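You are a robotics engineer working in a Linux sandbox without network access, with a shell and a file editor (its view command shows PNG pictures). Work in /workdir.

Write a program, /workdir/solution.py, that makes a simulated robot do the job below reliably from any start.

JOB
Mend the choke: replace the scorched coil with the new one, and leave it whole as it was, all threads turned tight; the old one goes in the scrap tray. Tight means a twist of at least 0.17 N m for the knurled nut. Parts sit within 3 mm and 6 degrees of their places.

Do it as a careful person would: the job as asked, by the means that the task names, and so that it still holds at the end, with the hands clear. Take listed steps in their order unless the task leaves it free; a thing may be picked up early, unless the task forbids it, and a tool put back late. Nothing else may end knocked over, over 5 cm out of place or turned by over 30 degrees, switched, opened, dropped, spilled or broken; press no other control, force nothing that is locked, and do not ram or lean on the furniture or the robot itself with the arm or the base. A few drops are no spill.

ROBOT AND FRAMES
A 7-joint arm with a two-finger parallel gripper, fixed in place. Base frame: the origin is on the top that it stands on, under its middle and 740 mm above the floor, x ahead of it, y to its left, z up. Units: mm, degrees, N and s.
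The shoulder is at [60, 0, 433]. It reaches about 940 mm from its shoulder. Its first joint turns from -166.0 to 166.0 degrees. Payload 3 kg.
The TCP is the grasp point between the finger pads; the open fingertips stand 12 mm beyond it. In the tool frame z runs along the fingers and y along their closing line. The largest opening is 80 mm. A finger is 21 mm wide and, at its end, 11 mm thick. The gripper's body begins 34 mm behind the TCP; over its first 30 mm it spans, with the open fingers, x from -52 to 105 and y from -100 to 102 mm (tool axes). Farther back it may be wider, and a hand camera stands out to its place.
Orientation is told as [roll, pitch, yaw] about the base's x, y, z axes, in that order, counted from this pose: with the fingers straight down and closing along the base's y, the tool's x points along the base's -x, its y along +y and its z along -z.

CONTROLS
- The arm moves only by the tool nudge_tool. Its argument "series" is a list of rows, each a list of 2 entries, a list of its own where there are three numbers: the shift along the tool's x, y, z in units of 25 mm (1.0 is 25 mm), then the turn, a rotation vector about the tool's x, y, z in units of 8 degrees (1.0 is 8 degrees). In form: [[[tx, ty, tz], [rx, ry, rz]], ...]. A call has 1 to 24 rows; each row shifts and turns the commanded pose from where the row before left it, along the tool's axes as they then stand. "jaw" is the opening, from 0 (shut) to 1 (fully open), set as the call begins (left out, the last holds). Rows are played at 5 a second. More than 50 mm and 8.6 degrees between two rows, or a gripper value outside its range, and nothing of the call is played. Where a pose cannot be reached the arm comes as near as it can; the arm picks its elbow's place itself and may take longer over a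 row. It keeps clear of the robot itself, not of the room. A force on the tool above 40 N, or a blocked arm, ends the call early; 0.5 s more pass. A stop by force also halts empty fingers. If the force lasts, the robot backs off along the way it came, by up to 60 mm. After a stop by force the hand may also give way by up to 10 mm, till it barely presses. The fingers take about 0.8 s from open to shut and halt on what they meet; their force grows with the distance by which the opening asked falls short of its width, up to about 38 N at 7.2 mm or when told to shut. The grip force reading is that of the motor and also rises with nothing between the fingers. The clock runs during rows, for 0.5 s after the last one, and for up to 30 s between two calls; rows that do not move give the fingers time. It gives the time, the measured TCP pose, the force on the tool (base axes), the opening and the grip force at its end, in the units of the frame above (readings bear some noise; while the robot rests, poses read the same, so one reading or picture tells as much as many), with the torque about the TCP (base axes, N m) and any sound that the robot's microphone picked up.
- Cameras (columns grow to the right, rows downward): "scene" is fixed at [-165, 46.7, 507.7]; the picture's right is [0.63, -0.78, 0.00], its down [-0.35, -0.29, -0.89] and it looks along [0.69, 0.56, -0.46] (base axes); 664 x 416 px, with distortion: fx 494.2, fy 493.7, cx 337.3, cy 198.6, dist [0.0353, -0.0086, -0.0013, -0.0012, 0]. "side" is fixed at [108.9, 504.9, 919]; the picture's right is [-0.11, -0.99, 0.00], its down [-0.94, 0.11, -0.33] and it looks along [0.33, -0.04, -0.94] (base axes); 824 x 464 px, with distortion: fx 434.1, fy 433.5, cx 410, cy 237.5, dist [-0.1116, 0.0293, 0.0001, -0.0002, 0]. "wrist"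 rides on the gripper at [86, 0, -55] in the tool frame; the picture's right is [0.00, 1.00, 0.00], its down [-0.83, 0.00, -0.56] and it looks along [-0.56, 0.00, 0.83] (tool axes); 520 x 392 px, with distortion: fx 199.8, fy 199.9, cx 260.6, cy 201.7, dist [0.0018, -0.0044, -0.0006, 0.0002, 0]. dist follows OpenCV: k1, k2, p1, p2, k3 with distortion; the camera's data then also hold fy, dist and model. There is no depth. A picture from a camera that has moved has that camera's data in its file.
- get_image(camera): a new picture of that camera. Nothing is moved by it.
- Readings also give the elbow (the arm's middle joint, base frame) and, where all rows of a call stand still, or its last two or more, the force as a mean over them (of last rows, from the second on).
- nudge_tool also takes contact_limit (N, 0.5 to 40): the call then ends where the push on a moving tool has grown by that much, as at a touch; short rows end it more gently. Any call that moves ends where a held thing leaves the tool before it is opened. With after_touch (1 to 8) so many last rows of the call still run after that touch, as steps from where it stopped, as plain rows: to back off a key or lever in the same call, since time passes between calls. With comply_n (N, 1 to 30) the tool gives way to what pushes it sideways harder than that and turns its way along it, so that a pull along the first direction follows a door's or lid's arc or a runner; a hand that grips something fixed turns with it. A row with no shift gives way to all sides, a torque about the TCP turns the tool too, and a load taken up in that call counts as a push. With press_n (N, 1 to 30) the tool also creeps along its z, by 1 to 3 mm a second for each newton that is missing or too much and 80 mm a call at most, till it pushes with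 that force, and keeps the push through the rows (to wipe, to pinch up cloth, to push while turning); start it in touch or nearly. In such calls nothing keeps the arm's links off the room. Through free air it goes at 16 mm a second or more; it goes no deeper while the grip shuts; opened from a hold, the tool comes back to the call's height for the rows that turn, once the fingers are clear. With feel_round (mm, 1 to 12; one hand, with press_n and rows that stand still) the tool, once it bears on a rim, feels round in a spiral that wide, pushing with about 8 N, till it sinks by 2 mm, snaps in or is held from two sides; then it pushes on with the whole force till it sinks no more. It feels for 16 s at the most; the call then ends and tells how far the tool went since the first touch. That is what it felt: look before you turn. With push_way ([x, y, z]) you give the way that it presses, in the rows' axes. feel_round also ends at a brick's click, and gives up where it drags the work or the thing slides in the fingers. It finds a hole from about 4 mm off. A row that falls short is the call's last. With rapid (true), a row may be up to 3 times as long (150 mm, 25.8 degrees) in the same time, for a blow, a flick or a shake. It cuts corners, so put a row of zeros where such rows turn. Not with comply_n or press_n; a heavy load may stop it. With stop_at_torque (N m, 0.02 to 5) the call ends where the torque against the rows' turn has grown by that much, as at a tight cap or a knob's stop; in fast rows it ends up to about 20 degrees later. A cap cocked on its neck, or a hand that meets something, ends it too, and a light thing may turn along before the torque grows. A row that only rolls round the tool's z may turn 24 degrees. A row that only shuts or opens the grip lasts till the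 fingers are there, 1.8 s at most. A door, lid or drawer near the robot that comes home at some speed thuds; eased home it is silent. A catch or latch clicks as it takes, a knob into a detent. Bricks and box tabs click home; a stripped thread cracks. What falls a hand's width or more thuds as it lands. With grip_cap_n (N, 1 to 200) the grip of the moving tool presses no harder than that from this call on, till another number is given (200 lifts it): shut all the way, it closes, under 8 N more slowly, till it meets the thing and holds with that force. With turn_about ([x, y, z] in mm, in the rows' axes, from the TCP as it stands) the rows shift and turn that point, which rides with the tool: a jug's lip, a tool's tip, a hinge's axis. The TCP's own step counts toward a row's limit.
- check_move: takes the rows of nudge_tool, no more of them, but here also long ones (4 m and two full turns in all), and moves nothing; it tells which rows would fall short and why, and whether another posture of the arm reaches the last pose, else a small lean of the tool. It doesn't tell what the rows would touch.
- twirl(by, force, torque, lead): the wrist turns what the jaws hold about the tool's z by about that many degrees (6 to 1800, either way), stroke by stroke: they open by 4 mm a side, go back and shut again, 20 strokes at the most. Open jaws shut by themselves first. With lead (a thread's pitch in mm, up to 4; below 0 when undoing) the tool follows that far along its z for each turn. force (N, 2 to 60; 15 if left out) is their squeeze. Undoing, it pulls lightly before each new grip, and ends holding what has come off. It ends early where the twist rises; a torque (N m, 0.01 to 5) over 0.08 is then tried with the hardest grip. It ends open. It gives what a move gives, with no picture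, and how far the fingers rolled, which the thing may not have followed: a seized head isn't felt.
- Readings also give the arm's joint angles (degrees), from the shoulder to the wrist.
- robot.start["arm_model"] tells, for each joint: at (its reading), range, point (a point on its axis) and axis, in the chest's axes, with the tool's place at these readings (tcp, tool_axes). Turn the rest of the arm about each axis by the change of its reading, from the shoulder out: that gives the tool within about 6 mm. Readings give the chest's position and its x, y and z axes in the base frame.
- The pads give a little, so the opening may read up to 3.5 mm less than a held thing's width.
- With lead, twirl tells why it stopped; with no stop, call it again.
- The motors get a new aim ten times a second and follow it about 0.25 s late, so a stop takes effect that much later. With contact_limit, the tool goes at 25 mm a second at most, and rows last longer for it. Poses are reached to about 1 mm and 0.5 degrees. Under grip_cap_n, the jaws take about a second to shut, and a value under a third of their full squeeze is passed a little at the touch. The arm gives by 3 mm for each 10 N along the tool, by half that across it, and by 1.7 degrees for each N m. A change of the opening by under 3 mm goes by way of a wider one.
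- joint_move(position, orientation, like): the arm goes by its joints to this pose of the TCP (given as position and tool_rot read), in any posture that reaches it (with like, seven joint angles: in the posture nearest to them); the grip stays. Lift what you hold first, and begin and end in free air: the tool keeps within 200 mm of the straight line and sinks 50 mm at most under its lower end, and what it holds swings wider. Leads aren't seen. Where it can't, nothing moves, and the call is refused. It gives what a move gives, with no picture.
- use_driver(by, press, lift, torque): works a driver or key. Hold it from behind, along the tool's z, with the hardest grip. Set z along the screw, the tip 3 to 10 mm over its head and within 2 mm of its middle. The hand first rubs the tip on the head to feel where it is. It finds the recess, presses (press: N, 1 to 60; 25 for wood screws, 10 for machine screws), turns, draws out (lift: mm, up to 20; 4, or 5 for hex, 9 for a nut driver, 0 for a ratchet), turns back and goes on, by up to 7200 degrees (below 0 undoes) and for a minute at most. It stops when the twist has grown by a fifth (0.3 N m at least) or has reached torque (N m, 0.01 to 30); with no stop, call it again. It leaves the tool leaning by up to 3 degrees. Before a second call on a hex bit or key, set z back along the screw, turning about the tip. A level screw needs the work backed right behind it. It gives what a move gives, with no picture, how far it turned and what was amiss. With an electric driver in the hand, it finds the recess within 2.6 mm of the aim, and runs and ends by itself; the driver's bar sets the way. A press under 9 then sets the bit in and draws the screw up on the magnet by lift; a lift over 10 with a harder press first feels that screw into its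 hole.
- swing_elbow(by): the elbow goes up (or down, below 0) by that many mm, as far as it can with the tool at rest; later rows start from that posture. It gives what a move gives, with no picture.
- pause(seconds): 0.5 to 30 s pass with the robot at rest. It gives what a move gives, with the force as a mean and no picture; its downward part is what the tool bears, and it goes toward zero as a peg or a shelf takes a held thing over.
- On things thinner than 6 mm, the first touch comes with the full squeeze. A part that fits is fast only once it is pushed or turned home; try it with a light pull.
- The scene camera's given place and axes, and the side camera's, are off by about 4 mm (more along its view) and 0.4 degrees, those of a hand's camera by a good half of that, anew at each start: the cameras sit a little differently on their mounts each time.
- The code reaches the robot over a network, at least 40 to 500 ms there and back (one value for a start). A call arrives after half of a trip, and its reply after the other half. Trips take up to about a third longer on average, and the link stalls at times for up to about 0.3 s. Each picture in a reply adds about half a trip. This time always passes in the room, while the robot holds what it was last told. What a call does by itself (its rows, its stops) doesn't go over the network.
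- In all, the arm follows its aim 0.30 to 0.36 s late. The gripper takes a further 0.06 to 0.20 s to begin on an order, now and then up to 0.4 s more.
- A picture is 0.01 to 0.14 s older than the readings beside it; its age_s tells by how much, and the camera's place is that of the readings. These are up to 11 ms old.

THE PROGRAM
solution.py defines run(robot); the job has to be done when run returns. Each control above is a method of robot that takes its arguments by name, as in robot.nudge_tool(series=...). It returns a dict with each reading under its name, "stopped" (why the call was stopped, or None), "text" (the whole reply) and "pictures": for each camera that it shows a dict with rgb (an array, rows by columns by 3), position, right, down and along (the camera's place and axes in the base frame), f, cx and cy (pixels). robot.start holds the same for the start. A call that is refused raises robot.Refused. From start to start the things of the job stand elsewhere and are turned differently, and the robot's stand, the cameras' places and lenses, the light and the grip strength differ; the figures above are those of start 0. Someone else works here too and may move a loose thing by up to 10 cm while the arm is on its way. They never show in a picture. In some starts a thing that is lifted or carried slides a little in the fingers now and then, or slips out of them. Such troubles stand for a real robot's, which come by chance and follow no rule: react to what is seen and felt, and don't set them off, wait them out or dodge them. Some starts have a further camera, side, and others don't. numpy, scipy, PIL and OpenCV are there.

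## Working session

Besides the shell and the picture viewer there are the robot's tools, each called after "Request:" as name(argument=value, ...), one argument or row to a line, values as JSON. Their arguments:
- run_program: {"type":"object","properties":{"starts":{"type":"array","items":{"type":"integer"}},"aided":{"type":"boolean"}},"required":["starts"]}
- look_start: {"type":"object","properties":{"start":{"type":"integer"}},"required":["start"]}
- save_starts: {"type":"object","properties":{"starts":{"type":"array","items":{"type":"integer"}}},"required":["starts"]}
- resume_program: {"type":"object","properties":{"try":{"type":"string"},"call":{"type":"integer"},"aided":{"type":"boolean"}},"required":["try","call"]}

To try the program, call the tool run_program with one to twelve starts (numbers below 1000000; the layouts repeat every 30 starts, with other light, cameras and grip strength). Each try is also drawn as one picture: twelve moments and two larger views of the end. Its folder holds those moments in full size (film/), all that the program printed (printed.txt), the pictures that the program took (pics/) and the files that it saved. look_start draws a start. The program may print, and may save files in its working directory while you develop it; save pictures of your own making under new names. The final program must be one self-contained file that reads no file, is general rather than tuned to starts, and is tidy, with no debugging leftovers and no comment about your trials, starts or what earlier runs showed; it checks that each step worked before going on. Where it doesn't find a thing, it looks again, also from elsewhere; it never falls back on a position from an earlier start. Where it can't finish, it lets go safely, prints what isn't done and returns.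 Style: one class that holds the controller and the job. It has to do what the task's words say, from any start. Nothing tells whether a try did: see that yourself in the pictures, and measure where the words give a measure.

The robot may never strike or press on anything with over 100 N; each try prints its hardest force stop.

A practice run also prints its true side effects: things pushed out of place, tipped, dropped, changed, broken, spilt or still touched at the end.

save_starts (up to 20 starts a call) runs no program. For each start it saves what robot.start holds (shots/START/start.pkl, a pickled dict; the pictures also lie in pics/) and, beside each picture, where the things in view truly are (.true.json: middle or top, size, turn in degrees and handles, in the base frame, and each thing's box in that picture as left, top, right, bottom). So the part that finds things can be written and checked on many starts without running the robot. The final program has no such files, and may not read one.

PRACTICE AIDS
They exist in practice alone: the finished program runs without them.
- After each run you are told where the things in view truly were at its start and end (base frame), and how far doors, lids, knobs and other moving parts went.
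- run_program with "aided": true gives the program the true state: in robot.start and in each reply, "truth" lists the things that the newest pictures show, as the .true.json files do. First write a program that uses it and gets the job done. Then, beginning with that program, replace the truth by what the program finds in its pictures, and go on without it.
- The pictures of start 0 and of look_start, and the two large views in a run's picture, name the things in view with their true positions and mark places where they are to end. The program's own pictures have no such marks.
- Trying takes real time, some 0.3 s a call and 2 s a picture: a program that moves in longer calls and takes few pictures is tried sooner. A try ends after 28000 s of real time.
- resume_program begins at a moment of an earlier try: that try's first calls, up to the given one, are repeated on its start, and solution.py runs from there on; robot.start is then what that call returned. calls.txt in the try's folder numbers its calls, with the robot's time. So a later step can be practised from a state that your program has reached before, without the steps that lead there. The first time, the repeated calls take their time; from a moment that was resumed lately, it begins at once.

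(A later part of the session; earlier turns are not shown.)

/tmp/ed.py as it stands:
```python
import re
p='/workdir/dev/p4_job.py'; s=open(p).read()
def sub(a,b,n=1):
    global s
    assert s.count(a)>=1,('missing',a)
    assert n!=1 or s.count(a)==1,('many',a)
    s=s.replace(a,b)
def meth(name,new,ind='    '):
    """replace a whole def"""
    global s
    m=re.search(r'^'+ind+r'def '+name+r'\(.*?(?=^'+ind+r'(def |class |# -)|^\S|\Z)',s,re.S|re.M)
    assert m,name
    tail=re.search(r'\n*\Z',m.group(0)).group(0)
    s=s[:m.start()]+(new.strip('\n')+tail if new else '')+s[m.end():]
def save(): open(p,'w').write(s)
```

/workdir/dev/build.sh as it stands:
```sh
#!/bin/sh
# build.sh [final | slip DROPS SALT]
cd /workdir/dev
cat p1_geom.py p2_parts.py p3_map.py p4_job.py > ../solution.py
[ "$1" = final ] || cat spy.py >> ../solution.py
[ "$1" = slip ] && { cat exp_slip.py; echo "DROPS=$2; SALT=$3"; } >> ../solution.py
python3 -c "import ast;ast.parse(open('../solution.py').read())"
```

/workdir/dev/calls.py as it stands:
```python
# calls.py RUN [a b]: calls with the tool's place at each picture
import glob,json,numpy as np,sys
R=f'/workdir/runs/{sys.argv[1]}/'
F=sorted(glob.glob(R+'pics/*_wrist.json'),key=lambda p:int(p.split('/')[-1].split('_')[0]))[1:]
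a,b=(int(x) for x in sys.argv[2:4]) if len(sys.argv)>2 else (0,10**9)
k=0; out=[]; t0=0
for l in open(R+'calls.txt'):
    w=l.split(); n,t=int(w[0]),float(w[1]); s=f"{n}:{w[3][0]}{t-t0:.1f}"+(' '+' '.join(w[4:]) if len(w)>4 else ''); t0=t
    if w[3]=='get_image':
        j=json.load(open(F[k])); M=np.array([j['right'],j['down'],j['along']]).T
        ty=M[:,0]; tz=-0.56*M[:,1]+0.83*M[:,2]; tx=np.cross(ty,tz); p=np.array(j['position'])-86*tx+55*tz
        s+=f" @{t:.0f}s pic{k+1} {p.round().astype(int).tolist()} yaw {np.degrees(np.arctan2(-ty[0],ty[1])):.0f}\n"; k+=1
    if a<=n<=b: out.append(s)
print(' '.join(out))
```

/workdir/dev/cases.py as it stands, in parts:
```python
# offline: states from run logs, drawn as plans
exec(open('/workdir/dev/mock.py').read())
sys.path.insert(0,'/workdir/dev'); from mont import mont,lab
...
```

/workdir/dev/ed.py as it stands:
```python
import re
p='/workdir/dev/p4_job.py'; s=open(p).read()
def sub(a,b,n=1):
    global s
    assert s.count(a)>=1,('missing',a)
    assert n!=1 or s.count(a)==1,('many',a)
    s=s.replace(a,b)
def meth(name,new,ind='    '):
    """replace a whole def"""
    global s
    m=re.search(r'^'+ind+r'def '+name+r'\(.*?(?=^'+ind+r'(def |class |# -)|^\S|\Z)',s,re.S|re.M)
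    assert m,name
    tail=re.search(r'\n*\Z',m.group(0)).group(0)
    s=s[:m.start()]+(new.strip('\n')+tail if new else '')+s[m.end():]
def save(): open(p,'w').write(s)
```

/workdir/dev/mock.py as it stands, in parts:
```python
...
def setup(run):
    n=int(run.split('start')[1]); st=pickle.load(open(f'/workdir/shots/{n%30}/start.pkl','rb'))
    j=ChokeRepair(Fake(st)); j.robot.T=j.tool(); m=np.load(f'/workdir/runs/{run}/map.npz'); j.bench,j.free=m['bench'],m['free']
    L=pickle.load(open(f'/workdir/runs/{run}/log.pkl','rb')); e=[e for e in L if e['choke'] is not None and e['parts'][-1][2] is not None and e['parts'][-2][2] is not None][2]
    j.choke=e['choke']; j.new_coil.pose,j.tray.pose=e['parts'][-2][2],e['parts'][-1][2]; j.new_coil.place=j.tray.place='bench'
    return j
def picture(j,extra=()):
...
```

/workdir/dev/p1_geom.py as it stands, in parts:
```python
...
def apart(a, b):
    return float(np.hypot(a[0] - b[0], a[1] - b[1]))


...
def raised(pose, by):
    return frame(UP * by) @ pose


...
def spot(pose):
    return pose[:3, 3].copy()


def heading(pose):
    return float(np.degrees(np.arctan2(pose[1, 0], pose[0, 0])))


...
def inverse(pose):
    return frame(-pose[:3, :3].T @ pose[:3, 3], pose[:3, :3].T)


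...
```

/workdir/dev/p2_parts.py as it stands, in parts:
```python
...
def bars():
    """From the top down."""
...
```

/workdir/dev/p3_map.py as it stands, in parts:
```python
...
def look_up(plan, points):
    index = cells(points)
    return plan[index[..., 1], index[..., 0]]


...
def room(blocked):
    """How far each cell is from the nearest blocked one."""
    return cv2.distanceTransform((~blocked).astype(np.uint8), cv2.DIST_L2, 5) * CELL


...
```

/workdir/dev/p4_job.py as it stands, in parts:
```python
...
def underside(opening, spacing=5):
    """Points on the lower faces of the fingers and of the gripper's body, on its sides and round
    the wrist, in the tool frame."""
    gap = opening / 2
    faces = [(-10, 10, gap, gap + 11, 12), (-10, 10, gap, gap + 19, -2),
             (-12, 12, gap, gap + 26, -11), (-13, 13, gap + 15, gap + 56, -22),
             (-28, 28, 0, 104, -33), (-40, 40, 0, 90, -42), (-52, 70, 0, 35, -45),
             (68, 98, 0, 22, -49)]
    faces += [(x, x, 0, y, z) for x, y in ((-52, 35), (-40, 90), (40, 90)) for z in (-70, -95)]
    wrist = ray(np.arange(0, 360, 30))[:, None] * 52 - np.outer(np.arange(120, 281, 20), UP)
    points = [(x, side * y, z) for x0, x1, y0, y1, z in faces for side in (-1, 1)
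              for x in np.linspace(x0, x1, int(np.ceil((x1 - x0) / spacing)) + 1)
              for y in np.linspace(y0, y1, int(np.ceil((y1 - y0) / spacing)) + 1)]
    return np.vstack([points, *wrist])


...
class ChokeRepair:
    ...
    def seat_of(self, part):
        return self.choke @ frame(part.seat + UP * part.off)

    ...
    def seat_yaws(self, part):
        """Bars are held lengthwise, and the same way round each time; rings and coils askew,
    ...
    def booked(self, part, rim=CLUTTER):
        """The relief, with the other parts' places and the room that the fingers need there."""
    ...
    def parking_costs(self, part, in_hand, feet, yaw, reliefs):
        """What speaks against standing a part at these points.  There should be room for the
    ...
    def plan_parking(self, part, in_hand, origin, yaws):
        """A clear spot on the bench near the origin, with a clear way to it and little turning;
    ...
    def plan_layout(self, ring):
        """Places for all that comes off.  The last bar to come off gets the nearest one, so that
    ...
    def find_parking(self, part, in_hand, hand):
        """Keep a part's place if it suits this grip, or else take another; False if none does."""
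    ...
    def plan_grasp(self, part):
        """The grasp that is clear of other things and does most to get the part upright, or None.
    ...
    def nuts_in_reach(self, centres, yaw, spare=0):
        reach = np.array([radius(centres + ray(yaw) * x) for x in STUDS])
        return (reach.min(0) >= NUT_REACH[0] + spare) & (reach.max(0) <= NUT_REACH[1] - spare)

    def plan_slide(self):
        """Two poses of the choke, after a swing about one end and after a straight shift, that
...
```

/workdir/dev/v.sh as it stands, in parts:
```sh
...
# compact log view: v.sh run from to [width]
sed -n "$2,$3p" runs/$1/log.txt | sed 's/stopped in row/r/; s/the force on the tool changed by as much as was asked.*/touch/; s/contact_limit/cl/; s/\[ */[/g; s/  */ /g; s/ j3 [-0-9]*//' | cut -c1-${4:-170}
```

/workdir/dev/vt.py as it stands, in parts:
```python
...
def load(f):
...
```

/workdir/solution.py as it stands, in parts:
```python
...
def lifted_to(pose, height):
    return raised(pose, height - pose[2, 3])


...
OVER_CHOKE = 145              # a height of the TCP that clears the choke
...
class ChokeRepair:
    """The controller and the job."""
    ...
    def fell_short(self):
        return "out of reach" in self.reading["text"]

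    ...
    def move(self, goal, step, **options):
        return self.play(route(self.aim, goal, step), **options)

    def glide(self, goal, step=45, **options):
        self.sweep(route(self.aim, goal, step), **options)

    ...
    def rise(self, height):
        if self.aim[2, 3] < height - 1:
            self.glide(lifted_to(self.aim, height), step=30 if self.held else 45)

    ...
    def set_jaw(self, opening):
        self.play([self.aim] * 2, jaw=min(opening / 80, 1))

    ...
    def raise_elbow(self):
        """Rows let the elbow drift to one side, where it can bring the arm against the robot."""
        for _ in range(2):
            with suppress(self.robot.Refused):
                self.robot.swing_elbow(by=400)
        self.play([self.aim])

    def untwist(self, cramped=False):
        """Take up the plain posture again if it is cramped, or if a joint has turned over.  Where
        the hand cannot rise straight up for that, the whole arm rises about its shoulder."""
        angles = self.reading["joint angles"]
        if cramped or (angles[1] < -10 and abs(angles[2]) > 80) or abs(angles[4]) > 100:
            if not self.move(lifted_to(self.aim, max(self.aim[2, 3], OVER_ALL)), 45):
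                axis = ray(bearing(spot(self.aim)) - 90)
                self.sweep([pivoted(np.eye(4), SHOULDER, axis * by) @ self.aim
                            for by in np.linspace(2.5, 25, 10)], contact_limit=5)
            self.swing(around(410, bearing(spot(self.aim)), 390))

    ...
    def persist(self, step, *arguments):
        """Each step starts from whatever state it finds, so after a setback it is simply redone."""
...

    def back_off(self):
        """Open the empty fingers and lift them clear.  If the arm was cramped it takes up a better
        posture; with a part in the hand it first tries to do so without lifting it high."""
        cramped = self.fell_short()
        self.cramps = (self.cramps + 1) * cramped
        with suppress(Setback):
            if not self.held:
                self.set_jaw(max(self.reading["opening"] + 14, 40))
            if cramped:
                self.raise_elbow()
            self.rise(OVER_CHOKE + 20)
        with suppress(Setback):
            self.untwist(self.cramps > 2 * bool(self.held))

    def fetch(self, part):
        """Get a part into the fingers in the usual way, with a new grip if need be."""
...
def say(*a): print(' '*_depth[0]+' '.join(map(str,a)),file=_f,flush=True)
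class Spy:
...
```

```bash
cd /workdir && for s in 90 92 96; do echo == $s; grep -E "^ *= \(array|contact_limit=5 STOP|!!|= astray|= bench" runs/049_start$s/log.txt | sed 's/  */ /g; s/array//g' | sed 's/e \[[^]]*\] \[[^]]*\]//; s/STOP.*/STOP/' | awk '/clamp bar slipped/{f=1} f' | head -42 | cut -c1-120; done; python3 - <<'EOF'
import pickle,numpy as np
np.set_printoptions(suppress=True,precision=1)
for s,n in ((90,None),(92,290),(96,None)):
    L=pickle.load(open(f'/workdir/runs/049_start{s}/log.pkl','rb'))
    e=L[len(L)//2]; print(s,e['n'],e['choke'][:3,3],np.degrees(np.arctan2(e['choke'][1,0],e['choke'][0,0])),[(e['choke']@[x,0,113,1])[:3] for x in(-102,102)])
EOF
```

```text
== 90
 !! InterruptedError the clamp bar slipped out of the fingers
 = astray [-273.7 58. 35.6] 11 ERR [-0.5 -0.2 0.5] yaw -0.2 tilt 12
 = (([410.9, 222.2, 46.9]), 115, ([-6.1, -9.4, -0. ]), 'usual', 24, 24, 0)
 !! InterruptedError the clamp bar slipped out of the fingers
 = astray [-127.4 31.7 8.3] 6 ERR [ 0.2 -0.4 0.2] yaw -0.6 tilt 4
 = (([464.4, 344.4, 16.3]), 90, ([ 4.2, -3.9, -0. ]), 'square', 76, 24, 0)
 #295 759s n19 [465. 344.5 51.6] 90.4  F [ 0. -0.2 0. ] T-0.02 op 37.3 j3 -8 contact_limit=5 STOP
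 !! InterruptedError the fingers came down on something at the clamp bar
 = astray [-127.3 30.8 8.4] 8 ERR [ 0.8 -0.5 0.3] yaw -0.6 tilt 4
 = (([465. , 344.3, 17.6]), 90, ([ 6.8, -3.7, -0. ]), 'square', 137, 24, 0)
 #313 818s n19 [464.9 344.3 49.5] 90.2  F [ 0.2 -0.9 -0.3] T0.02 op 38.4 j3 -6 contact_limit=5 STOP
 !! InterruptedError the fingers came down on something at the clamp bar
 = astray [-127.2 30.4 8.8] 8 ERR [1.2 0.5 0.7] yaw -0.5 tilt 4
 = (([465.4, 344.3, 18. ]), 90, ([ 7.5, -3.9, 0. ]), 'square', 197, 24, 0)
 #331 876s n20 [465.7 344.2 48.5] 90.1  F [ 0.2 -0.1 -0.6] T0.01 op 38.0 j3 -6 contact_limit=5 STOP
 !! InterruptedError the fingers came down on something at the clamp bar
 = astray [-127.3 30.8 8.5] 8 ERR [0.9 0.4 0.4] yaw -0.6 tilt 4
 = (([465.1, 344.2, 17.7]), 90, ([ 7. , -3.8, 0. ]), 'square', 257, 24, 0)
 #349 934s n20 [465.3 344.3 49.1] 90.1  F [ 0.3 0. -0.6] T0.00 op 38.3 j3 -6 contact_limit=5 STOP
 !! InterruptedError the fingers came down on something at the clamp bar
 = astray [-127.3 30.6 8.4] 8 ERR [1. 0.5 0.4] yaw -0.6 tilt 4
 = (([465.6, 293.9, 19. ]), 90, ([ 0., 15., 0.]), 'rough', 268, 25, 1)
 #367 995s n20 [466.1 294. 23. ] 90.5  F [0.8 0.5 2.4] T-0.04 op 39.3 j3 -23 contact_limit=5 STOP
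 !! InterruptedError the fingers came down on something at the clamp bar
 = astray [-127.2 30.7 8.5] 8 ERR [0.9 0.6 0.4] yaw -0.5 tilt 4
 = (([465.1, 344.4, 17.7]), 90, ([ 7. , -3.8, 0. ]), 'square', 320, 24, 0)
 #385 1051s n19 [464.9 345. 51. ] 90.2  F [ 0.1 -0.8 0.9] T-0.03 op 37.4 j3 -9 contact_limit=5 STOP
 !! InterruptedError the fingers came down on something at the clamp bar
 = astray [-127.3 30.7 8.5] 8 ERR [0.9 0.5 0.5] yaw -0.5 tilt 4
 = (([465.5, 293.9, 17.8]), 90, ([ 0., 15., 0.]), 'rough', 332, 25, 1)
 !! InterruptedError the clamp bar needs a new grip
 = bench [-80.2 172.3 0. ] 0 ERR [-0.4 -0.2 0. ] yaw -0.1 tilt 0
 = (([348.2, 458.1, 13.5]), 224, ([0., 0., 0.]), 'usual', 0, 24, 0)
 = (([338.2, 370.9, 15.5]), 150, ([0., 0., 0.]), 'usual', 0, 24, 0)
 = (([459.5, 591.6, 15.5]), -18, ([ 0., 0., -0.]), 'usual', 0, 24, 0)
 !! InterruptedError the choke was not where it had been
== 92
 !! InterruptedError the clamp bar slipped out of the fingers
 = astray [-49.4 71.5 11.9] 89 ERR [-0.4 -0.6 -0. ] yaw 0.5 tilt 90
 = (([511.6, 307.5, 13.5]), 81, ([0., 0., 0.]), 'rough', 363, 10, 59)
 #283 604s n20 [511.9 307.4 57.4] 81.5  F [-0.2 0.5 0.5] T0.00 op 24.3 j3 -16 contact_limit=5 STOP
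 !! InterruptedError the fingers came down on something at the clamp bar
 = astray [-49.3 61.6 12. ] 90 ERR [-0.5 -0.8 0. ] yaw 0.5 tilt 90
 = (([511.6, 307.3, 13.6]), 82, ([-0.2, -0.1, -0. ]), 'square', 294, 10, 60)
 #302 656s n19 [512. 307.8 57.6] 81.5  F [ 0. -1.5 0.1] T-0.07 op 24.2 j3 -16 contact_limit=5 STOP
 !! InterruptedError the fingers came down on something at the clamp bar
 = astray [-49.7 61.6 12.1] 90 ERR [-0.6 -1.2 0.1] yaw 0.5 tilt 90
 = (([511.5, 306.9, 13.5]), 82, ([-0. , 0.1, -0. ]), 'square', 357, 10, 60)
 #320 708s n19 [511.3 307.5 56.6] 81.5  F [-0.6 -1.1 0.3] T-0.01 op 24.1 j3 -14 contact_limit=5 STOP
 !! InterruptedError the fingers came down on something at the clamp bar
 = astray [-53.6 71.5 12. ] 90 ERR [-1.1 -4.8 -0. ] yaw 0.5 tilt 90
 = (([511. , 303.3, 18.1]), 82, ([ 0.2, 0. , -0. ]), 'square', 417, 10, 60)
 #338 760s n19 [512.1 302.1 47.9] 81.8  F [-0.2 0.7 -0.2] T0.03 op 24.6 j3 -12 contact_limit=5 STOP
 !! InterruptedError the fingers came down on something at the clamp bar
 = astray [-49.6 71.7 11.9] 90 ERR [-0.7 -0.8 -0.1] yaw 0.5 tilt 90
 = (([511.5, 307.3, 13.5]), 82, ([ 0.1, -0. , -0. ]), 'square', 474, 10, 60)
 #356 811s n19 [512.2 307.8 58.1] 81.6  F [0.2 0. 0.7] T0.01 op 23.7 j3 -12 contact_limit=5 STOP
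 !! InterruptedError the fingers came down on something at the clamp bar
 = astray [-49.5 71.7 11.9] 90 ERR [-0.6 -0.8 -0.1] yaw 0.5 tilt 90
 = (([511.6, 307.3, 13.5]), 82, ([0., 0., 0.]), 'square', 534, 10, 60)
 #374 862s n19 [512.2 306.5 55.5] 81.5  F [-0.6 0.7 -0.2] T-0.04 op 23.9 j3 -12 contact_limit=5 STOP
 !! InterruptedError the fingers came down on something at the clamp bar
 = astray [-49.6 71.5 12.1] 90 ERR [-0.4 -0.8 0.1] yaw 0.5 tilt 90
 = (([515.4, 332.3, 19.9]), 82, ([ 0., -30., -0.]), 'rough', 546, 10, 62)
 !! InterruptedError the clamp bar needs a new grip
 = astray [ 3.9 173.9 11.9] 90 ERR [ 0.2 -0.5 -0. ] yaw -0.2 tilt 90
 = (([431.2, 473.5, 13.6]), 13, ([ 0.3, 0. , -0. ]), 'square', 160, 10, 60)
 !! InterruptedError the clamp bar needs a new grip
 = bench [-102.6 291.7 0. ] 0 ERR [-0.5 0.1 0. ] yaw -0.3 tilt 0
 = (([286.7, 385.9, 13.5]), 43, ([0., 0., 0.]), 'usual', 0, 24, 0)
 = (([430.8, 389.8, 15.5]), 240, ([0., 0., 0.]), 'usual', 0, 24, 0)
 = (([410.9, 540.3, 15.5]), 150, ([0., 0., 0.]), 'usual', 0, 24, 0)
 !! InterruptedError the choke was not where it had been
== 96
 !! InterruptedError the clamp bar slipped out of the fingers
 !! InterruptedError the clamp bar slipped out of the fingers
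 = bench [-2.8 66.3 0. ] 0 ERR [-0.3 0.2 0. ] yaw -0.2 tilt 0
 !! InterruptedError the fingers cannot get round the clamp bar
 = bench [124.7 65.5 0. ] 0 ERR [ 0.5 -0. 0. ] yaw 0.2 tilt 0
 = (([616. , 525.7, 13.5]), 70, ([0., 0., 0.]), 'square', 75, 24, 0)
 #194 467s n19 [616.2 526.5 53.4] 70.5  F [-0.6 1.2 -0.1] T0.00 op 37.0 j3 -11 contact_limit=5 STOP
 !! InterruptedError the fingers came down on something at the clamp bar
 = bench [124.8 65.5 0. ] 0 ERR [0.5 0. 0. ] yaw 0.2 tilt 0
 = (([633.1, 573.3, 16.9]), 70, ([ -0., -30., -0.]), 'square', 89, 24, 0)
 !! InterruptedError the clamp bar needs a new grip
 = bench [-287.5 170.5 0. ] 0 ERR [ 0.4 -0.6 -0. ] yaw 0.4 tilt 0
 = (([381.4, 148.4, 13.5]), 175, ([ 0., 0., -0.]), 'usual', 0, 24, 0)
 !! InterruptedError the clamp bar slipped out of the fingers
 = bench [-287.2 170.9 0. ] 0 ERR [ 0.2 -0.2 0. ] yaw 0.7 tilt 0
 = (([381.2, 148.9, 13.5]), 176, ([0., 0., 0.]), 'usual', 0, 24, 0)
 = (([323.8, 340.5, 36. ]), 165, ([0., 0., 0.]), 'usual', 0, 44, 0)
 = (([550.6, 420. , 13.5]), -15, ([0., 0., 0.]), 'usual', 0, 34, 0)
 = (([509.4, 480.3, 14. ]), 70, ([0., 0., 0.]), 'usual', 0, 26, 0)
 = (([421.4, 461.3, 13.5]), 70, ([0., 0., 0.]), 'usual', 0, 22, 0)
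 = (([383.2, 148.2, 13.5]), 175, ([0., 0., 0.]), 'usual', 0, 24, 0)
 = (([330. , 239. , 15.5]), 225, ([ 0., 0., -0.]), 'usual', 0, 24, 0)
 = (([340.6, 430.7, 15.5]), 239, ([ 0., 0., -0.]), 'usual', 0, 24, 0)
 !! InterruptedError the choke was not where it had been
90 291 [526.1 485.9   0. ] 75.99519803436253 [array([501.4, 386.9, 113. ]), array([550.8, 584.8, 113. ])]
92 289 [600.7 444.3   0. ] 79.97050223861184 [array([582.9, 343.8, 113. ]), array([618.4, 544.7, 113. ])]
96 258 [627.  362.4   0. ] 70.26399523645264 [array([592.6, 266.4, 113. ]), array([661.5, 458.5, 113. ])]
```

```bash
cd /workdir && grep -c "out of reach" runs/049_start*/log.txt; cat > /tmp/e3.py <<'EOF'
exec(open('/workdir/dev/ed.py').read())
sub('''    faces += [(x, x, 0, y, z) for x, y in ((-52, 35), (-40, 90), (40, 90)) for z in (-70, -95)]
''','''    faces += [(side * x, side * x, 0, 90, z) for side in (-1, 1)
              for x, z in ((45, -52), (50, -61), (54, -70), (54, -95))]
''')
save()
EOF
cp dev/p4_job.py /tmp/p4_before_body.py; cat > /tmp/lay.py <<'EOF'
import sys,glob,os
exec(open('/workdir/dev/mock.py').read())
runs={}
for d in sorted(glob.glob('/workdir/runs/0[2-4]*_start*')):
    if os.path.exists(d+'/map.npz') and os.path.exists(d+'/log.pkl'): runs[int(d.split('start')[1])%30]=os.path.basename(d)
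from multiprocessing import Pool
def one(n):
    try:
        j=setup(runs[n]); t=time.process_time()
        if not j.nuts_in_reach(spot(j.choke),heading(j.choke)): j.choke=j.plan_slide()[-1]
        j.plan_layout(j.rings[1])
        return n,round(time.process_time()-t,1),[(spot(p.park)[:2].astype(int).tolist(),round(heading(p.park))) for p in (*j.bars,j.rings[1],*j.nuts)]
    except Exception as e: return n,repr(e)
with Pool(4) as P:
    for r in P.map(one,sorted(runs)): print(r)
EOF
nproc; python3 /tmp/lay.py > /tmp/lay_a.txt; python3 /tmp/e3.py; python3 /tmp/lay.py > /tmp/lay_b.txt; wc -l /tmp/lay_?.txt; python3 - <<'EOF'
import ast
A=[ast.literal_eval(l) for l in open('/tmp/lay_a.txt')]; B=[ast.literal_eval(l) for l in open('/tmp/lay_b.txt')]
for a,b in zip(A,B):
    if len(a)<3 or len(b)<3: print(a,b); continue
    print(a[0],a[1],b[1],'same' if a[2]==b[2] else [(x,y) for x,y in zip(a[2],b[2]) if x!=y])
EOF
```

```text
runs/049_start112/log.txt:0
runs/049_start90/log.txt:0
runs/049_start91/log.txt:0
runs/049_start92/log.txt:0
runs/049_start93/log.txt:0
runs/049_start95/log.txt:0
runs/049_start96/log.txt:0
runs/049_start99/log.txt:0
2
  30 /tmp/lay_a.txt
  30 /tmp/lay_b.txt
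  60 total
0 3.3 4.7 [(([380, 450], 32), ([380, 450], 47)), (([400, 520], 123), ([270, 210], -147)), (([460, 570], -18), ([440, 570], -18))]
1 3.1 4.0 [(([260, 280], 89), ([240, 300], 74)), (([540, 430], 109), ([550, 430], 124))]
2 2.5 3.3 [(([460, 210], 35), ([420, 170], 80)), (([470, 320], 65), ([460, 370], 140)), (([430, 390], -125), ([310, 390], -125))]
3 3.2 4.5 [(([250, 270], 70), ([260, 350], 55)), (([430, 190], -155), ([410, 190], 40)), (([560, 490], -30), ([440, 550], 90)), (([350, 440], -123), ([310, 220], -138)), (([430, 550], -122), ([480, 590], -122))]
4 3.2 4.5 [(([330, -80], -2), ([700, -90], -2)), (([350, 140], 103), ([340, 140], 88)), (([650, -50], -175), ([420, -90], 125))]
5 4.0 5.2 [(([270, 260], 71), ([290, 290], 26)), (([610, 370], 121), ([640, 390], 136)), (([220, 320], -116), ([280, 370], -116)), (([670, 420], 153), ([330, 460], 153))]
6 3.0 3.6 [(([550, 400], -17), ([550, 410], -17))]
7 2.5 3.8 [(([390, -60], 40), ([400, -20], 55)), (([480, -90], 40), ([470, -60], 25)), (([590, 20], -30), ([670, 100], -45)), (([460, 80], -169), ([490, 120], -169)), (([670, 130], 159), ([730, -100], 129))]
8 2.8 3.9 [(([510, 450], 17), ([500, 470], 17))]
9 2.3 3.2 [(([510, 460], 13), ([510, 460], 28)), (([450, 580], 132), ([220, 310], -123))]
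10 2.7 3.8 [(([380, 190], 157), ([360, 230], 97)), (([330, 330], 97), ([450, 550], 37)), (([480, 480], 142), ([470, 460], 52)), (([480, 420], 57), ([320, 390], 57)), (([260, 300], -127), ([280, 340], -127)), (([490, 580], -158), ([260, 290], -128))]
11 3.0 4.6 [(([550, 270], -34), ([540, 260], -34)), (([410, 360], -29), ([360, 340], -134))]
12 2.6 4.0 [(([120, 620], 112), ([120, 620], 127)), (([-90, 610], 163), ([290, 460], -107)), (([280, 450], -106), ([200, 370], -166))]
13 2.8 4.4 [(([430, 520], 38), ([420, 510], 53)), (([440, 420], 53), ([440, 400], 38)), (([470, 340], 43), ([510, 200], -32)), (([500, 200], 144), ([660, 400], -171)), (([660, 440], -171), ([220, 330], -111))]
14 2.6 4.5 [(([370, 120], -4), ([360, 120], -4)), (([480, 490], -29), ([330, 440], 1)), (([310, 410], -117), ([270, 370], 153)), (([350, 480], -177), ([200, 300], -147))]
15 3.1 3.9 [(([490, 480], -26), ([520, 530], -26))]
16 2.4 4.0 [(([550, 150], 55), ([310, 340], -125)), (([410, 340], -136), ([540, 140], -166)), (([350, 440], -146), ([490, 590], -116))]
17 2.4 3.3 [(([390, 110], -11), ([270, 340], 34)), (([490, 190], 19), ([480, 180], 34)), (([450, 330], 9), ([440, 330], 9)), (([390, 370], -128), ([370, 110], 172))]
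18 2.4 2.6 [(([500, 440], -4), ([500, 460], -4))]
19 2.7 3.1 [(([370, 630], -126), ([530, 580], 144)), (([320, 330], 149), ([330, 350], 164)), (([470, 390], -155), ([470, 370], -155)), (([510, 420], -153), ([520, 400], -153))]
20 2.9 3.6 [(([510, 160], 39), ([490, 160], 54)), (([630, 430], 114), ([270, 290], 99)), (([570, 350], 99), ([590, 360], 9)), (([390, 470], -1), ([400, 480], -16)), (([370, 420], -144), ([350, 210], -144)), (([420, 550], -18), ([440, 560], -18))]
21 3.0 4.2 [(([330, 140], -28), ([330, 140], -13)), (([460, 520], 77), ([470, 560], 47))]
22 2.8 3.9 [(([490, 460], -5), ([490, 470], -5))]
23 3.1 4.4 [(([350, 80], 22), ([230, 280], -113)), (([320, 430], 37), ([340, 450], 52)), (([390, 370], 22), ([380, 370], -158)), (([530, 390], 72), ([530, 400], 102)), (([270, 330], -121), ([440, 280], -136)), (([240, 290], -117), ([460, 360], 123))]
24 3.3 4.4 [(([540, 150], 76), ([250, 340], -119)), (([420, 430], -9), ([550, 250], 6)), (([260, 350], -117), ([310, 220], -177)), (([300, 390], -146), ([350, 140], -146))]
25 3.8 4.2 [(([410, 170], 166), ([410, 170], -14)), (([550, 400], 66), ([550, 400], 81))]
26 4.0 3.8 [(([280, 210], 50), ([300, 180], 65)), (([460, 510], -5), ([460, 530], -5)), (([420, 540], 163), ([410, 540], -167)), (([630, 420], 174), ([640, 440], 174))]
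27 4.4 4.3 [(([460, 350], 49), ([310, 190], 49)), (([320, 200], 49), ([450, 350], -146)), (([300, 480], 4), ([280, 470], 154)), (([290, 420], -111), ([400, 410], -141)), (([330, 550], -172), ([360, 490], -127)), (([400, 460], 146), ([530, 440], -154))]
28 3.9 4.1 [(([590, 370], 107), ([560, 350], 107)), (([360, 420], -143), ([340, 420], -143)), (([350, 480], -118), ([350, 470], -118))]
29 4.0 4.0 [(([280, 270], 85), ([320, 240], 130))]
```

```bash
cd /workdir && cat > /tmp/lay.py <<'EOF'
import sys,glob,os
src=open('/workdir/dev/mock.py').read()
exec(src)
runs={}
for d in sorted(glob.glob('/workdir/runs/0[2-4]*_start*')):
    if os.path.exists(d+'/map.npz') and os.path.exists(d+'/log.pkl'): runs[int(d.split('start')[1])%30]=os.path.basename(d)
from multiprocessing import Pool
def one(n):
    j=setup(runs[n])
    if not j.nuts_in_reach(spot(j.choke),heading(j.choke)): j.choke=j.plan_slide()[-1]
    j.plan_layout(j.rings[1]); P=(*j.bars,j.rings[1],*j.nuts)
    edge=room(~j.bench)
    return [[apart(spot(p.park),spot(j.seat_of(p))) for p in P],[look_up(edge,spot(p.park)) for p in P]]
with Pool(2) as P: R=np.array(P.map(one,sorted(runs)))
print('carry',R[:,0].mean(0),'edge',R[:,1].mean(0))
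EOF
python3 /tmp/lay.py; cp dev/p4_job.py /tmp/p4_wide.py; cp /tmp/p4_before_body.py dev/p4_job.py; python3 /tmp/lay.py; cp /tmp/p4_wide.py dev/p4_job.py; grep -n "def spread" -A8 dev/p3_map.py; grep -n "^CELL" dev/p3_map.py
```

```text
carry [320.6 227.  159.9 147.8 237.8 266.9] edge [108.  101.8 101.3 122.7 104.9  66.3]
carry [321.2 221.4 159.7 120.8 219.4 228.1] edge [110.5 102.  101.5 145.6  90.4  63.6]
55:def spread(relief, by):
56-    size = 2 * round(by / CELL) + 1
57-    return cv2.dilate(relief, cv2.getStructuringElement(cv2.MORPH_ELLIPSE, (size, size)))
58-
59-
60-def overlap(relief, points):
61-    """How far a set of points has to rise to be clear of the relief."""
62-    return (look_up(relief, points) - points[..., 2]).max(-1)
63-
5:CELL = 5.0
```

```bash
cd /workdir && cat > /tmp/lay2.py <<'EOF'
import sys,glob,os
exec(open('/workdir/dev/mock.py').read())
runs=[os.path.basename(d) for d in sorted(glob.glob('/workdir/runs/0[2-4]*_start*')) if os.path.exists(d+'/map.npz') and os.path.exists(d+'/log.pkl') and int(os.path.basename(d)[:3])>=23]
from multiprocessing import Pool
def one(r):
    try: j=setup(r)
    except Exception as e: return r,'setup'
    try:
        if not j.nuts_in_reach(spot(j.choke),heading(j.choke)): j.choke=j.plan_slide()[-1]
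        j.plan_layout(j.rings[1]); P=(*j.bars,j.rings[1],*j.nuts)
        cost=[float(j.parking_costs(p,inverse(p.grip),spot(p.park)[None],heading(p.park),[(np.inf,j.booked(p))])[0]) for p in P]
        # room for one more part
        extra=j.plan_parking(j.coils[1],inverse(j.coils[1].grip),spot(j.choke),j.seat_yaws(j.coils[1])) is not None
        for p in P: p.pose,p.place=p.park,'bench'
        j.coils[1].place='tray'; j.coils[1].pose=raised(j.tray.pose,4)
        kinds=[]
        for p in (j.new_coil,j.rings[1],*j.bars[::-1],*j.nuts):
            if p is j.new_coil: p.seat=j.coils[1].seat
            g=j.plan_grasp(p); kinds.append(g and g.kind); p.place='seat'
        return r,max(cost),extra,[k for k in kinds if k!='usual']
    except Exception as e: return r,repr(e)
with Pool(2) as P: R=P.map(one,runs)
print(len(R))
for r in R:
    if len(r)<4 or r[1]>100 or not r[2] or r[3]: print(r)
EOF
time python3 /tmp/lay2.py
```

```text
58
('029_start34', inf, True, [])
('039_start34', inf, True, [])
real	3m28.281s
user	6m12.935s
sys	0m3.054s
```

```bash
cd /workdir && cat > /tmp/lay3.py <<'EOF'
import sys,glob,os
exec(open('/workdir/dev/mock.py').read())
runs=[os.path.basename(d) for d in sorted(glob.glob('/workdir/runs/0[1-4]*_start*')) if os.path.exists(d+'/map.npz') and os.path.exists(d+'/log.pkl') and int(d.split('start')[1])%30==4]
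ims=[]
for r in runs[-4:]:
    try: j=setup(r)
    except Exception as e: print(r,'setup'); continue
    if not j.nuts_in_reach(spot(j.choke),heading(j.choke)): j.choke=j.plan_slide()[-1]
    j.plan_layout(j.rings[1]); out=[]
    for p in (*j.nuts,*j.bars,j.rings[1]):
        p.place='hand'; old=p.park
        ok=j.find_parking(p,inverse(p.grip),j.seat_of(p)@p.grip); out.append((ok,p.park is old)); p.pose,p.place=p.park,'bench'
    ims.append(picture(j))
    j.coils[1].place='tray'; j.coils[1].pose=raised(j.tray.pose,4); j.new_coil.seat=j.coils[1].seat; kinds=[]
    for p in (j.new_coil,j.rings[1],*j.bars[::-1],*j.nuts):
        g=j.plan_grasp(p); kinds.append(g and g.kind); p.place='seat'
    print(r,out,kinds)
cv2.imwrite('/tmp/m.png',np.hstack(ims))
EOF
python3 /tmp/lay3.py
```

```text
023_start4 [(True, True), (True, True), (True, True), (True, True), (True, True), (True, True)] ['usual', 'usual', 'usual', 'usual', 'usual', 'usual', 'usual']
024_start4 [(True, True), (True, True), (True, True), (True, True), (True, True), (True, True)] ['usual', 'usual', 'usual', 'usual', 'usual', 'usual', 'usual']
029_start34 [(True, True), (True, True), (True, True), (True, True), (True, True), (True, False)] ['usual', 'usual', 'usual', 'usual', 'usual', 'usual', 'usual']
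039_start34 [(True, True), (True, True), (True, True), (True, True), (True, True), (True, False)] ['usual', 'usual', 'usual', 'usual', 'usual', 'usual', 'usual']
```

View /tmp/m.png

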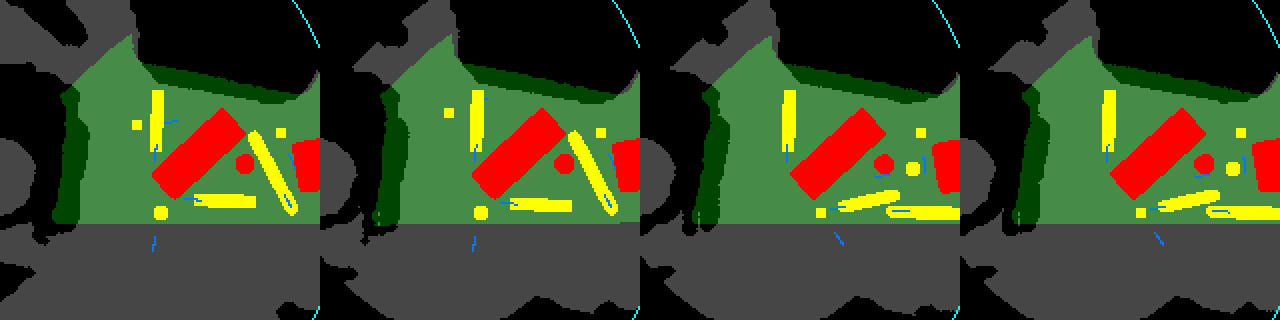

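```bash
cd /workdir && dev/build.sh && cat >> solution.py <<'EOF'

def run(robot):
    global _f
    _f=open('log.txt','w')
    st=dict(robot.start); st['pictures']=robot.get_image(camera='wrist')['pictures']
    sp=Spy(robot); sp.start=st
    j=_job[0]=ChokeRepair(sp)
    A=lambda t:say(t,j.reading['clock'],j.reading['joint angles'],j.reading['elbow'],j.reading['position'],j.reading['tool_rot'],j.cramps)
    A('start'); T=j.aim.copy()
    j.held=j.nuts[0]; j.held_width=j.reading['opening']; j.in_hand=np.eye(4)
    def step():
        try: j.glide(lifted_to(T,58),20)
        finally: A('down')
    try: j.persist(step)
    except Exception: say(traceback.format_exc())
    A('end')
    j.cramps=2; j.reading=dict(j.reading,text='out of reach'); j.back_off(); A('untwisted')
    _f.close(); print('ok')
EOF
```

```text
(no output)
```

Request:
resume_program(
  try="044_start82",
  call=89,
  aided=true,
)

```text
start 82: the program ran to its end; ended at 219 s after 8 calls; force stops 0; side effects: none; picture: runs/050_start82/film.png
truly, at the start (base frame, mm): choke core middle [603.0, 462.0, 57.0], turned -100.0 degrees; red choke coil middle [613.0, 521.0, 39.0], turned -100.0 degrees; spacer ring middle [613.0, 521.0, 62.0], turned -100.0 degrees; new coil middle [280.0, 389.0, 17.0], turned 125.0 degrees; spacer ring middle [603.0, 462.0, 62.0], turned -100.0 degrees; blue choke coil middle [592.0, 403.0, 39.0], turned -100.0 degrees; spacer ring middle [592.0, 403.0, 62.0], turned -100.0 degrees; iron yoke middle [603.0, 462.0, 74.0], turned -100.0 degrees; insulating bar middle [603.0, 462.0, 86.0], turned -100.0 degrees; clamp bar middle [603.0, 462.0, 96.0], turned -100.0 degrees; knurled nut middle [621.0, 562.0, 111.0], turned -100.0 degrees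; knurled nut middle [584.0, 361.0, 111.0], turned -100.0 degrees; scorched coil middle [603.0, 462.0, 39.0], turned -100.0 degrees; scrap tray top [402.0, 273.0, 4.0], turned -90.0 degrees; scrap tray middle [402.0, 273.0, 15.0], turned -90.0 degrees; leaflet middle [672.0, 195.0, 133.0], turned -133.0 degrees
truly, at the end (base frame, mm): choke core middle [577.0, 444.0, 57.0], turned -100.0 degrees; red choke coil middle [588.0, 503.0, 39.0], turned -100.0 degrees; spacer ring middle [588.0, 503.0, 62.0], turned -100.0 degrees; new coil middle [280.0, 389.0, 17.0], turned 125.0 degrees; spacer ring middle [577.0, 444.0, 62.0], turned -100.0 degrees; blue choke coil middle [567.0, 384.0, 39.0], turned -100.0 degrees; spacer ring middle [567.0, 384.0, 62.0], turned -100.0 degrees; iron yoke middle [577.0, 444.0, 74.0], turned -100.0 degrees; insulating bar middle [577.0, 444.0, 86.0], turned -100.0 degrees; clamp bar middle [577.0, 444.0, 96.0], turned -100.0 degrees; knurled nut middle [595.0, 544.0, 111.0], turned -100.0 degrees; knurled nut middle [304.0, 452.0, 10.0], turned 20.0 degrees; scorched coil middle [577.0, 444.0, 39.0], turned -100.0 degrees; scrap tray top [402.0, 273.0, 4.0], turned -90.0 degrees; scrap tray middle [402.0, 273.0, 15.0], turned -90.0 degrees; parts bin middle [520.0, -95.0, 45.0], turned -135.0 degrees
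ok
```

```bash
cd /workdir && cat runs/050_start82/log.txt | sed 's/  */ /g' | cut -c1-250; cat runs/047_start82/log.txt | sed 's/  */ /g' | cut -c1-220 | head -12; python3 dev/calls.py 044_start82 80 110 | fold -w 200
```

```text
start 207.0 [127.3, 61.5, -47.6, 161.2, 55.6, 19.3, -96.2] [-77.3, 279.6, 534.4] [334.6, 97.1, 114.3] [0.0, 45.0, 120.0] 0
#1 209s n3 [335. 97.3 57.3] 120.0 e [ 0.4 0.2 -0.7] [-0. 0.1 0. ] F [-0.8 -0.6 0.4] T0.01 op 0.1 j3 -40 
down 209.3 [129.9, 76.9, -40.3, 152.0, 76.3, 26.6, -105.3] [-104.3, 278.2, 445.7] [335.0, 97.3, 57.3] [0.1, 45.0, 120.1] 0
end 209.3 [129.9, 76.9, -40.3, 152.0, 76.3, 26.6, -105.3] [-104.3, 278.2, 445.7] [335.0, 97.3, 57.3] [0.1, 45.0, 120.1] 0
> back_off
 #4 213s n1 [335. 97.3 57.4] 120.0 e [ 0.4 0.2 -0.5] [-0. 0.1 0.1] F [ 0.1 0.2 -0.1] T0.03 op 0.1 j3 -40 
 #5 215s n4 [334.9 97.1 156.2] 120.1 e [ 0.3 -0. -8.8] [0. 0.2 0.1] F [-0.5 -0.9 0.2] T0.02 op 0.1 j3 -57 out of reach, approached as far as the arm can: row 4 (row 4: the arm would meet the robot's body; short by 9.0 mm and 0.0 degrees)
 #6 218s n4 [335.5 97.4 275.1] 121.4 e [ 0.6 0.3 -54.9] [-0.6 2.3 -0.1] F [-0.5 -0.9 -0.9] T0.01 op 0.1 j3 -108 out of reach, approached as far as the arm can: row 3 (row 3: the arm would meet the robot's body; short by 8.0 mm and 0.0 degrees)
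 #7 219s n10 [335.6 97. 275.3] 121.4 e [ -37. -13.5 -138.1] [-8.5 23.5 -0. ] F [-0.2 -0.5 0.1] T-0.03 op 0.1 j3 -108 contact_limit=5 out of reach, approached as far as the arm can: row 1 (row 1: the arm would meet the robot's body; short by 15.0 mm a
MEM 95 back_off
untwisted 218.6 [162.3, 43.6, -108.0, 171.8, -2.1, 39.5, -77.2] [-104.8, 136.2, 679.5] [335.6, 97.0, 275.3] [4.8, 44.2, 123.4] 3
start 207.0 [127.3, 61.5, -47.6, 161.2, 55.6, 19.3, -96.2] [-77.3, 279.6, 534.4] [334.6, 97.1, 114.3] [0.0, 45.0, 120.0]
#1 209s n3 [335. 97.3 56.9] 120.0 e [ 0.4 0.2 -1.1] [-0. 0.1 0.1] F [0.7 0. 0.2] T-0.04 op 0.1 j3 -40 
down 209.4 [129.7, 76.8, -40.3, 151.9, 76.1, 26.5, -105.2] [-103.5, 278.9, 443.9] [335.0, 97.3, 56.9] [0.1, 45.0, 120.2]
#2 211s n4 [334.4 97.2 155.2] 120.2 e [-0.2 0.1 -9.8] [0.1 0.1 0.1] F [ 0.2 -0.3 0. ] T0.00 op 0.1 j3 -57 out of reach, approached as far as the arm can: row 4 (row 4: the arm would meet the robot's body; short by 8.0 mm
up 211.1 [141.7, 68.6, -57.2, 163.5, 64.2, 33.3, -104.9] [-140.6, 247.4, 508.0] [334.4, 97.2, 155.2] [0.1, 44.9, 120.2]
swing 400 214.4 [105.9, 22.2, -63.8, 164.3, -58.1, 28.6, -21.2] [88.5, 165.8, 711.2] [334.5, 97.7, 155.1] [0.1, 45.0, 120.2]
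['out of reach, approached as far as the arm can: row 1'] None
swing 200 216.2 [80.3, 12.8, -41.6, 162.8, -69.4, 38.8, -14.4] [133.7, 120.2, 729.7] [334.4, 97.5, 155.1] [0.1, 45.0, 120.2]
['out of reach, approached as far as the arm can: row 1'] None
swing 200 217.4 [80.4, 12.8, -41.6, 162.8, -69.3, 38.7, -14.4] [133.7, 120.2, 729.7] [334.3, 97.5, 155.1] [0.1, 45.0, 120.2]
['out of reach, approached as far as the arm can: row 1'] None
#6 219s n2 [334.3 97.5 155.1] 120.2 e [-0.1 0.3 -0.1] [-0.1 -0.1 -0. ] F [-0.1 -0.3 -0.3] T0.01 op 0.1 j3 -42 
80:n2.0 81:n1.1 82:g0.3 @178s pic18 [330, 449, 166] yaw -26
 83:n13.8 84:n1.7 85:n1.4 86:n4.9 87:n1.8 88:n2.1 89:n6.1 90:n1.9 91:n1.1 92:n5.2 93:n1.7 94:n3.2 95:n1.5 96:n1.4 97:n5.6 98:n1.7 99:n4.5 100:n1.2 101:n5.1 102:n2.0 103:n3.4 104:n1.9 105:n3.7 106:n1.7
 107:n3.4 108:n1.4 109:n3.2 110:n1.4
```

```bash
cd /workdir && cat > /tmp/e4.py <<'EOF'
exec(open('/workdir/dev/ed.py').read())
meth('back_off','''
    def back_off(self):
        """Open the empty fingers and lift them clear.  If the arm is cramped it takes up a better
        posture; with a part in the hand it first tries to do so without lifting it high."""
        cramped = self.fell_short()
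        with suppress(Setback):
            if not self.held:
                self.set_jaw(max(self.reading["opening"] + 14, 40))
            self.rise(OVER_CHOKE + 20)
        self.cramps = self.cramps + 1 if cramped or self.fell_short() else 0
        with suppress(Setback):
            if self.cramps:
                self.raise_elbow()
            self.untwist(self.cramps > (2 if self.held else 0))
''')
sub('''OVER_ALL)), 45):
                axis =''','''OVER_ALL)), 45):
                self.raise_elbow()
                axis =''')
save()
EOF
python3 /tmp/e4.py; cat > dev/exp_elbow.py <<'EOF'

def run(robot):
    global _f
    _f=open('log.txt','w')
    st=dict(robot.start); st['pictures']=robot.get_image(camera='wrist')['pictures']
    sp=Spy(robot); sp.start=st
    j=_job[0]=ChokeRepair(sp)
    A=lambda t:say(t,j.reading['clock'],j.reading['joint angles'],j.reading['elbow'],j.reading['position'],j.reading['tool_rot'],j.cramps)
    A('start'); T=j.aim.copy()
    j.held=j.nuts[0]; j.held_width=j.reading['opening']; j.in_hand=np.eye(4)
    j.glide(lifted_to(T,58),20); A('down')
    j.back_off(); A('backed')
    j.move(lifted_to(T,58),20); A('down again')
    j.back_off(); A('backed')
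    j.cramps=2; j.reading=dict(j.reading,text='out of reach'); j.back_off(); A('untwisted')
    _f.close(); print('ok')
EOF
dev/build.sh && cat dev/exp_elbow.py >> solution.py
```

```text
(no output)
```

Request:
resume_program(
  try="044_start82",
  call=89,
  aided=true,
)

```text
start 82: the program ran to its end; ended at 231 s after 13 calls; force stops 0; side effects: none; picture: runs/051_start82/film.png
truly, at the start (base frame, mm): choke core middle [603.0, 462.0, 57.0], turned -100.0 degrees; red choke coil middle [613.0, 521.0, 39.0], turned -100.0 degrees; spacer ring middle [613.0, 521.0, 62.0], turned -100.0 degrees; new coil middle [280.0, 389.0, 17.0], turned 125.0 degrees; spacer ring middle [603.0, 462.0, 62.0], turned -100.0 degrees; blue choke coil middle [592.0, 403.0, 39.0], turned -100.0 degrees; spacer ring middle [592.0, 403.0, 62.0], turned -100.0 degrees; iron yoke middle [603.0, 462.0, 74.0], turned -100.0 degrees; insulating bar middle [603.0, 462.0, 86.0], turned -100.0 degrees; clamp bar middle [603.0, 462.0, 96.0], turned -100.0 degrees; knurled nut middle [621.0, 562.0, 111.0], turned -100.0 degrees; knurled nut middle [584.0, 361.0, 111.0], turned -100.0 degrees; scorched coil middle [603.0, 462.0, 39.0], turned -100.0 degrees; scrap tray top [402.0, 273.0, 4.0], turned -90.0 degrees; scrap tray middle [402.0, 273.0, 15.0], turned -90.0 degrees; leaflet middle [672.0, 195.0, 133.0], turned -133.0 degrees
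truly, at the end (base frame, mm): choke core middle [577.0, 444.0, 57.0], turned -100.0 degrees; red choke coil middle [588.0, 503.0, 39.0], turned -100.0 degrees; spacer ring middle [588.0, 503.0, 62.0], turned -100.0 degrees; new coil middle [280.0, 389.0, 17.0], turned 125.0 degrees; spacer ring middle [577.0, 444.0, 62.0], turned -100.0 degrees; blue choke coil middle [567.0, 384.0, 39.0], turned -100.0 degrees; spacer ring middle [567.0, 384.0, 62.0], turned -100.0 degrees; iron yoke middle [577.0, 444.0, 74.0], turned -100.0 degrees; insulating bar middle [577.0, 444.0, 86.0], turned -100.0 degrees; clamp bar middle [577.0, 444.0, 96.0], turned -100.0 degrees; knurled nut middle [595.0, 544.0, 111.0], turned -100.0 degrees; knurled nut middle [304.0, 452.0, 10.0], turned 20.0 degrees; scorched coil middle [577.0, 444.0, 39.0], turned -100.0 degrees; scrap tray top [402.0, 273.0, 4.0], turned -90.0 degrees; leaflet middle [672.0, 195.0, 133.0], turned -133.0 degrees; scrap tray middle [402.0, 273.0, 15.0], turned -90.0 degrees
ok
```

```bash
cd /workdir && cat runs/051_start82/log.txt | sed 's/  */ /g' | cut -c1-220
```

```text
start 207.0 [127.3, 61.5, -47.6, 161.2, 55.6, 19.3, -96.2] [-77.3, 279.6, 534.4] [334.6, 97.1, 114.3] [0.0, 45.0, 120.0] 0
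#1 209s n3 [334.8 97.9 57.5] 120.0 e [ 0.2 0.8 -0.5] [-0. 0.1 0.1] F [0.6 0.1 0.2] T-0.04 op 0.1 j3 -40 
down 209.4 [129.9, 76.8, -40.4, 152.0, 76.0, 26.6, -105.1] [-104.5, 277.9, 443.9] [334.8, 97.9, 57.5] [0.1, 45.0, 120.2] 0
> back_off
 #2 211s n4 [334.3 97.7 155.1] 120.2 e [-0.3 0.5 -9.9] [0.1 0.1 0.1] F [ 0.2 -0.3 0.1] T0.00 op 0.1 j3 -57 out of reach, approached as far as the arm can: row 4 (row 4: the arm would meet the robot's body; short by 8.0 m
 #5 217s n1 [334.3 97.6 155.1] 120.2 e [ 0. -0.1 0. ] [-0.1 -0.1 -0. ] F [-0.3 -0. -0.2] T0.02 op 0.1 j3 -40 
MEM 94 back_off
backed 217.3 [78.6, 12.5, -40.0, 162.7, -69.7, 39.2, -14.2] [135.7, 118.2, 729.7] [334.3, 97.6, 155.1] [0.1, 45.0, 120.2] 1
#6 219s n5 [335.5 96.1 58.6] 120.0 e [ 0.9 -1. 0.6] [-0.3 -0.1 -0.1] F [ 0.3 -0.9 -0.1] T0.04 op 0.1 j3 -32 
down again 219.2 [74.3, 39.0, -32.5, 152.4, -73.7, 24.5, 0.7] [170.4, 229.4, 635.4] [335.5, 96.1, 58.6] [0.1, 45.3, 120.0] 1
> back_off
 #7 221s n4 [335.3 96.7 165.8] 120.0 e [ 0.7 -0.4 0.8] [-0.1 0. -0.1] F [ 0.3 0.8 -0.5] T-0.05 op 0.1 j3 -40 
backed 220.9 [78.2, 9.0, -40.1, 163.5, -69.5, 41.8, -15.7] [133.4, 96.2, 736.3] [335.3, 96.7, 165.8] [0.1, 45.1, 120.0] 0
> back_off
 #10 224s n1 [335.3 96.8 165.8] 120.0 e [0.1 0. 0.2] [-0.1 -0. -0. ] F [ 0.1 -0. 0.1] T-0.01 op 0.1 j3 -40 
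 #11 226s n4 [334.2 97.8 331.4] 120.4 e [-1. 1. 1.4] [ 0.2 -0.2 -0.1] F [-0.1 -0.3 0. ] T0.02 op 0.1 j3 -32 
 > swing [446.8 136. 390. ]
untwisted 230.5 [16.9, -21.0, 2.6, 147.2, 0.9, 53.8, 89.4] [25.0, -5.6, 758.8] [447.0, 136.8, 389.8] [0.0, -0.2, -70.6] 3
```

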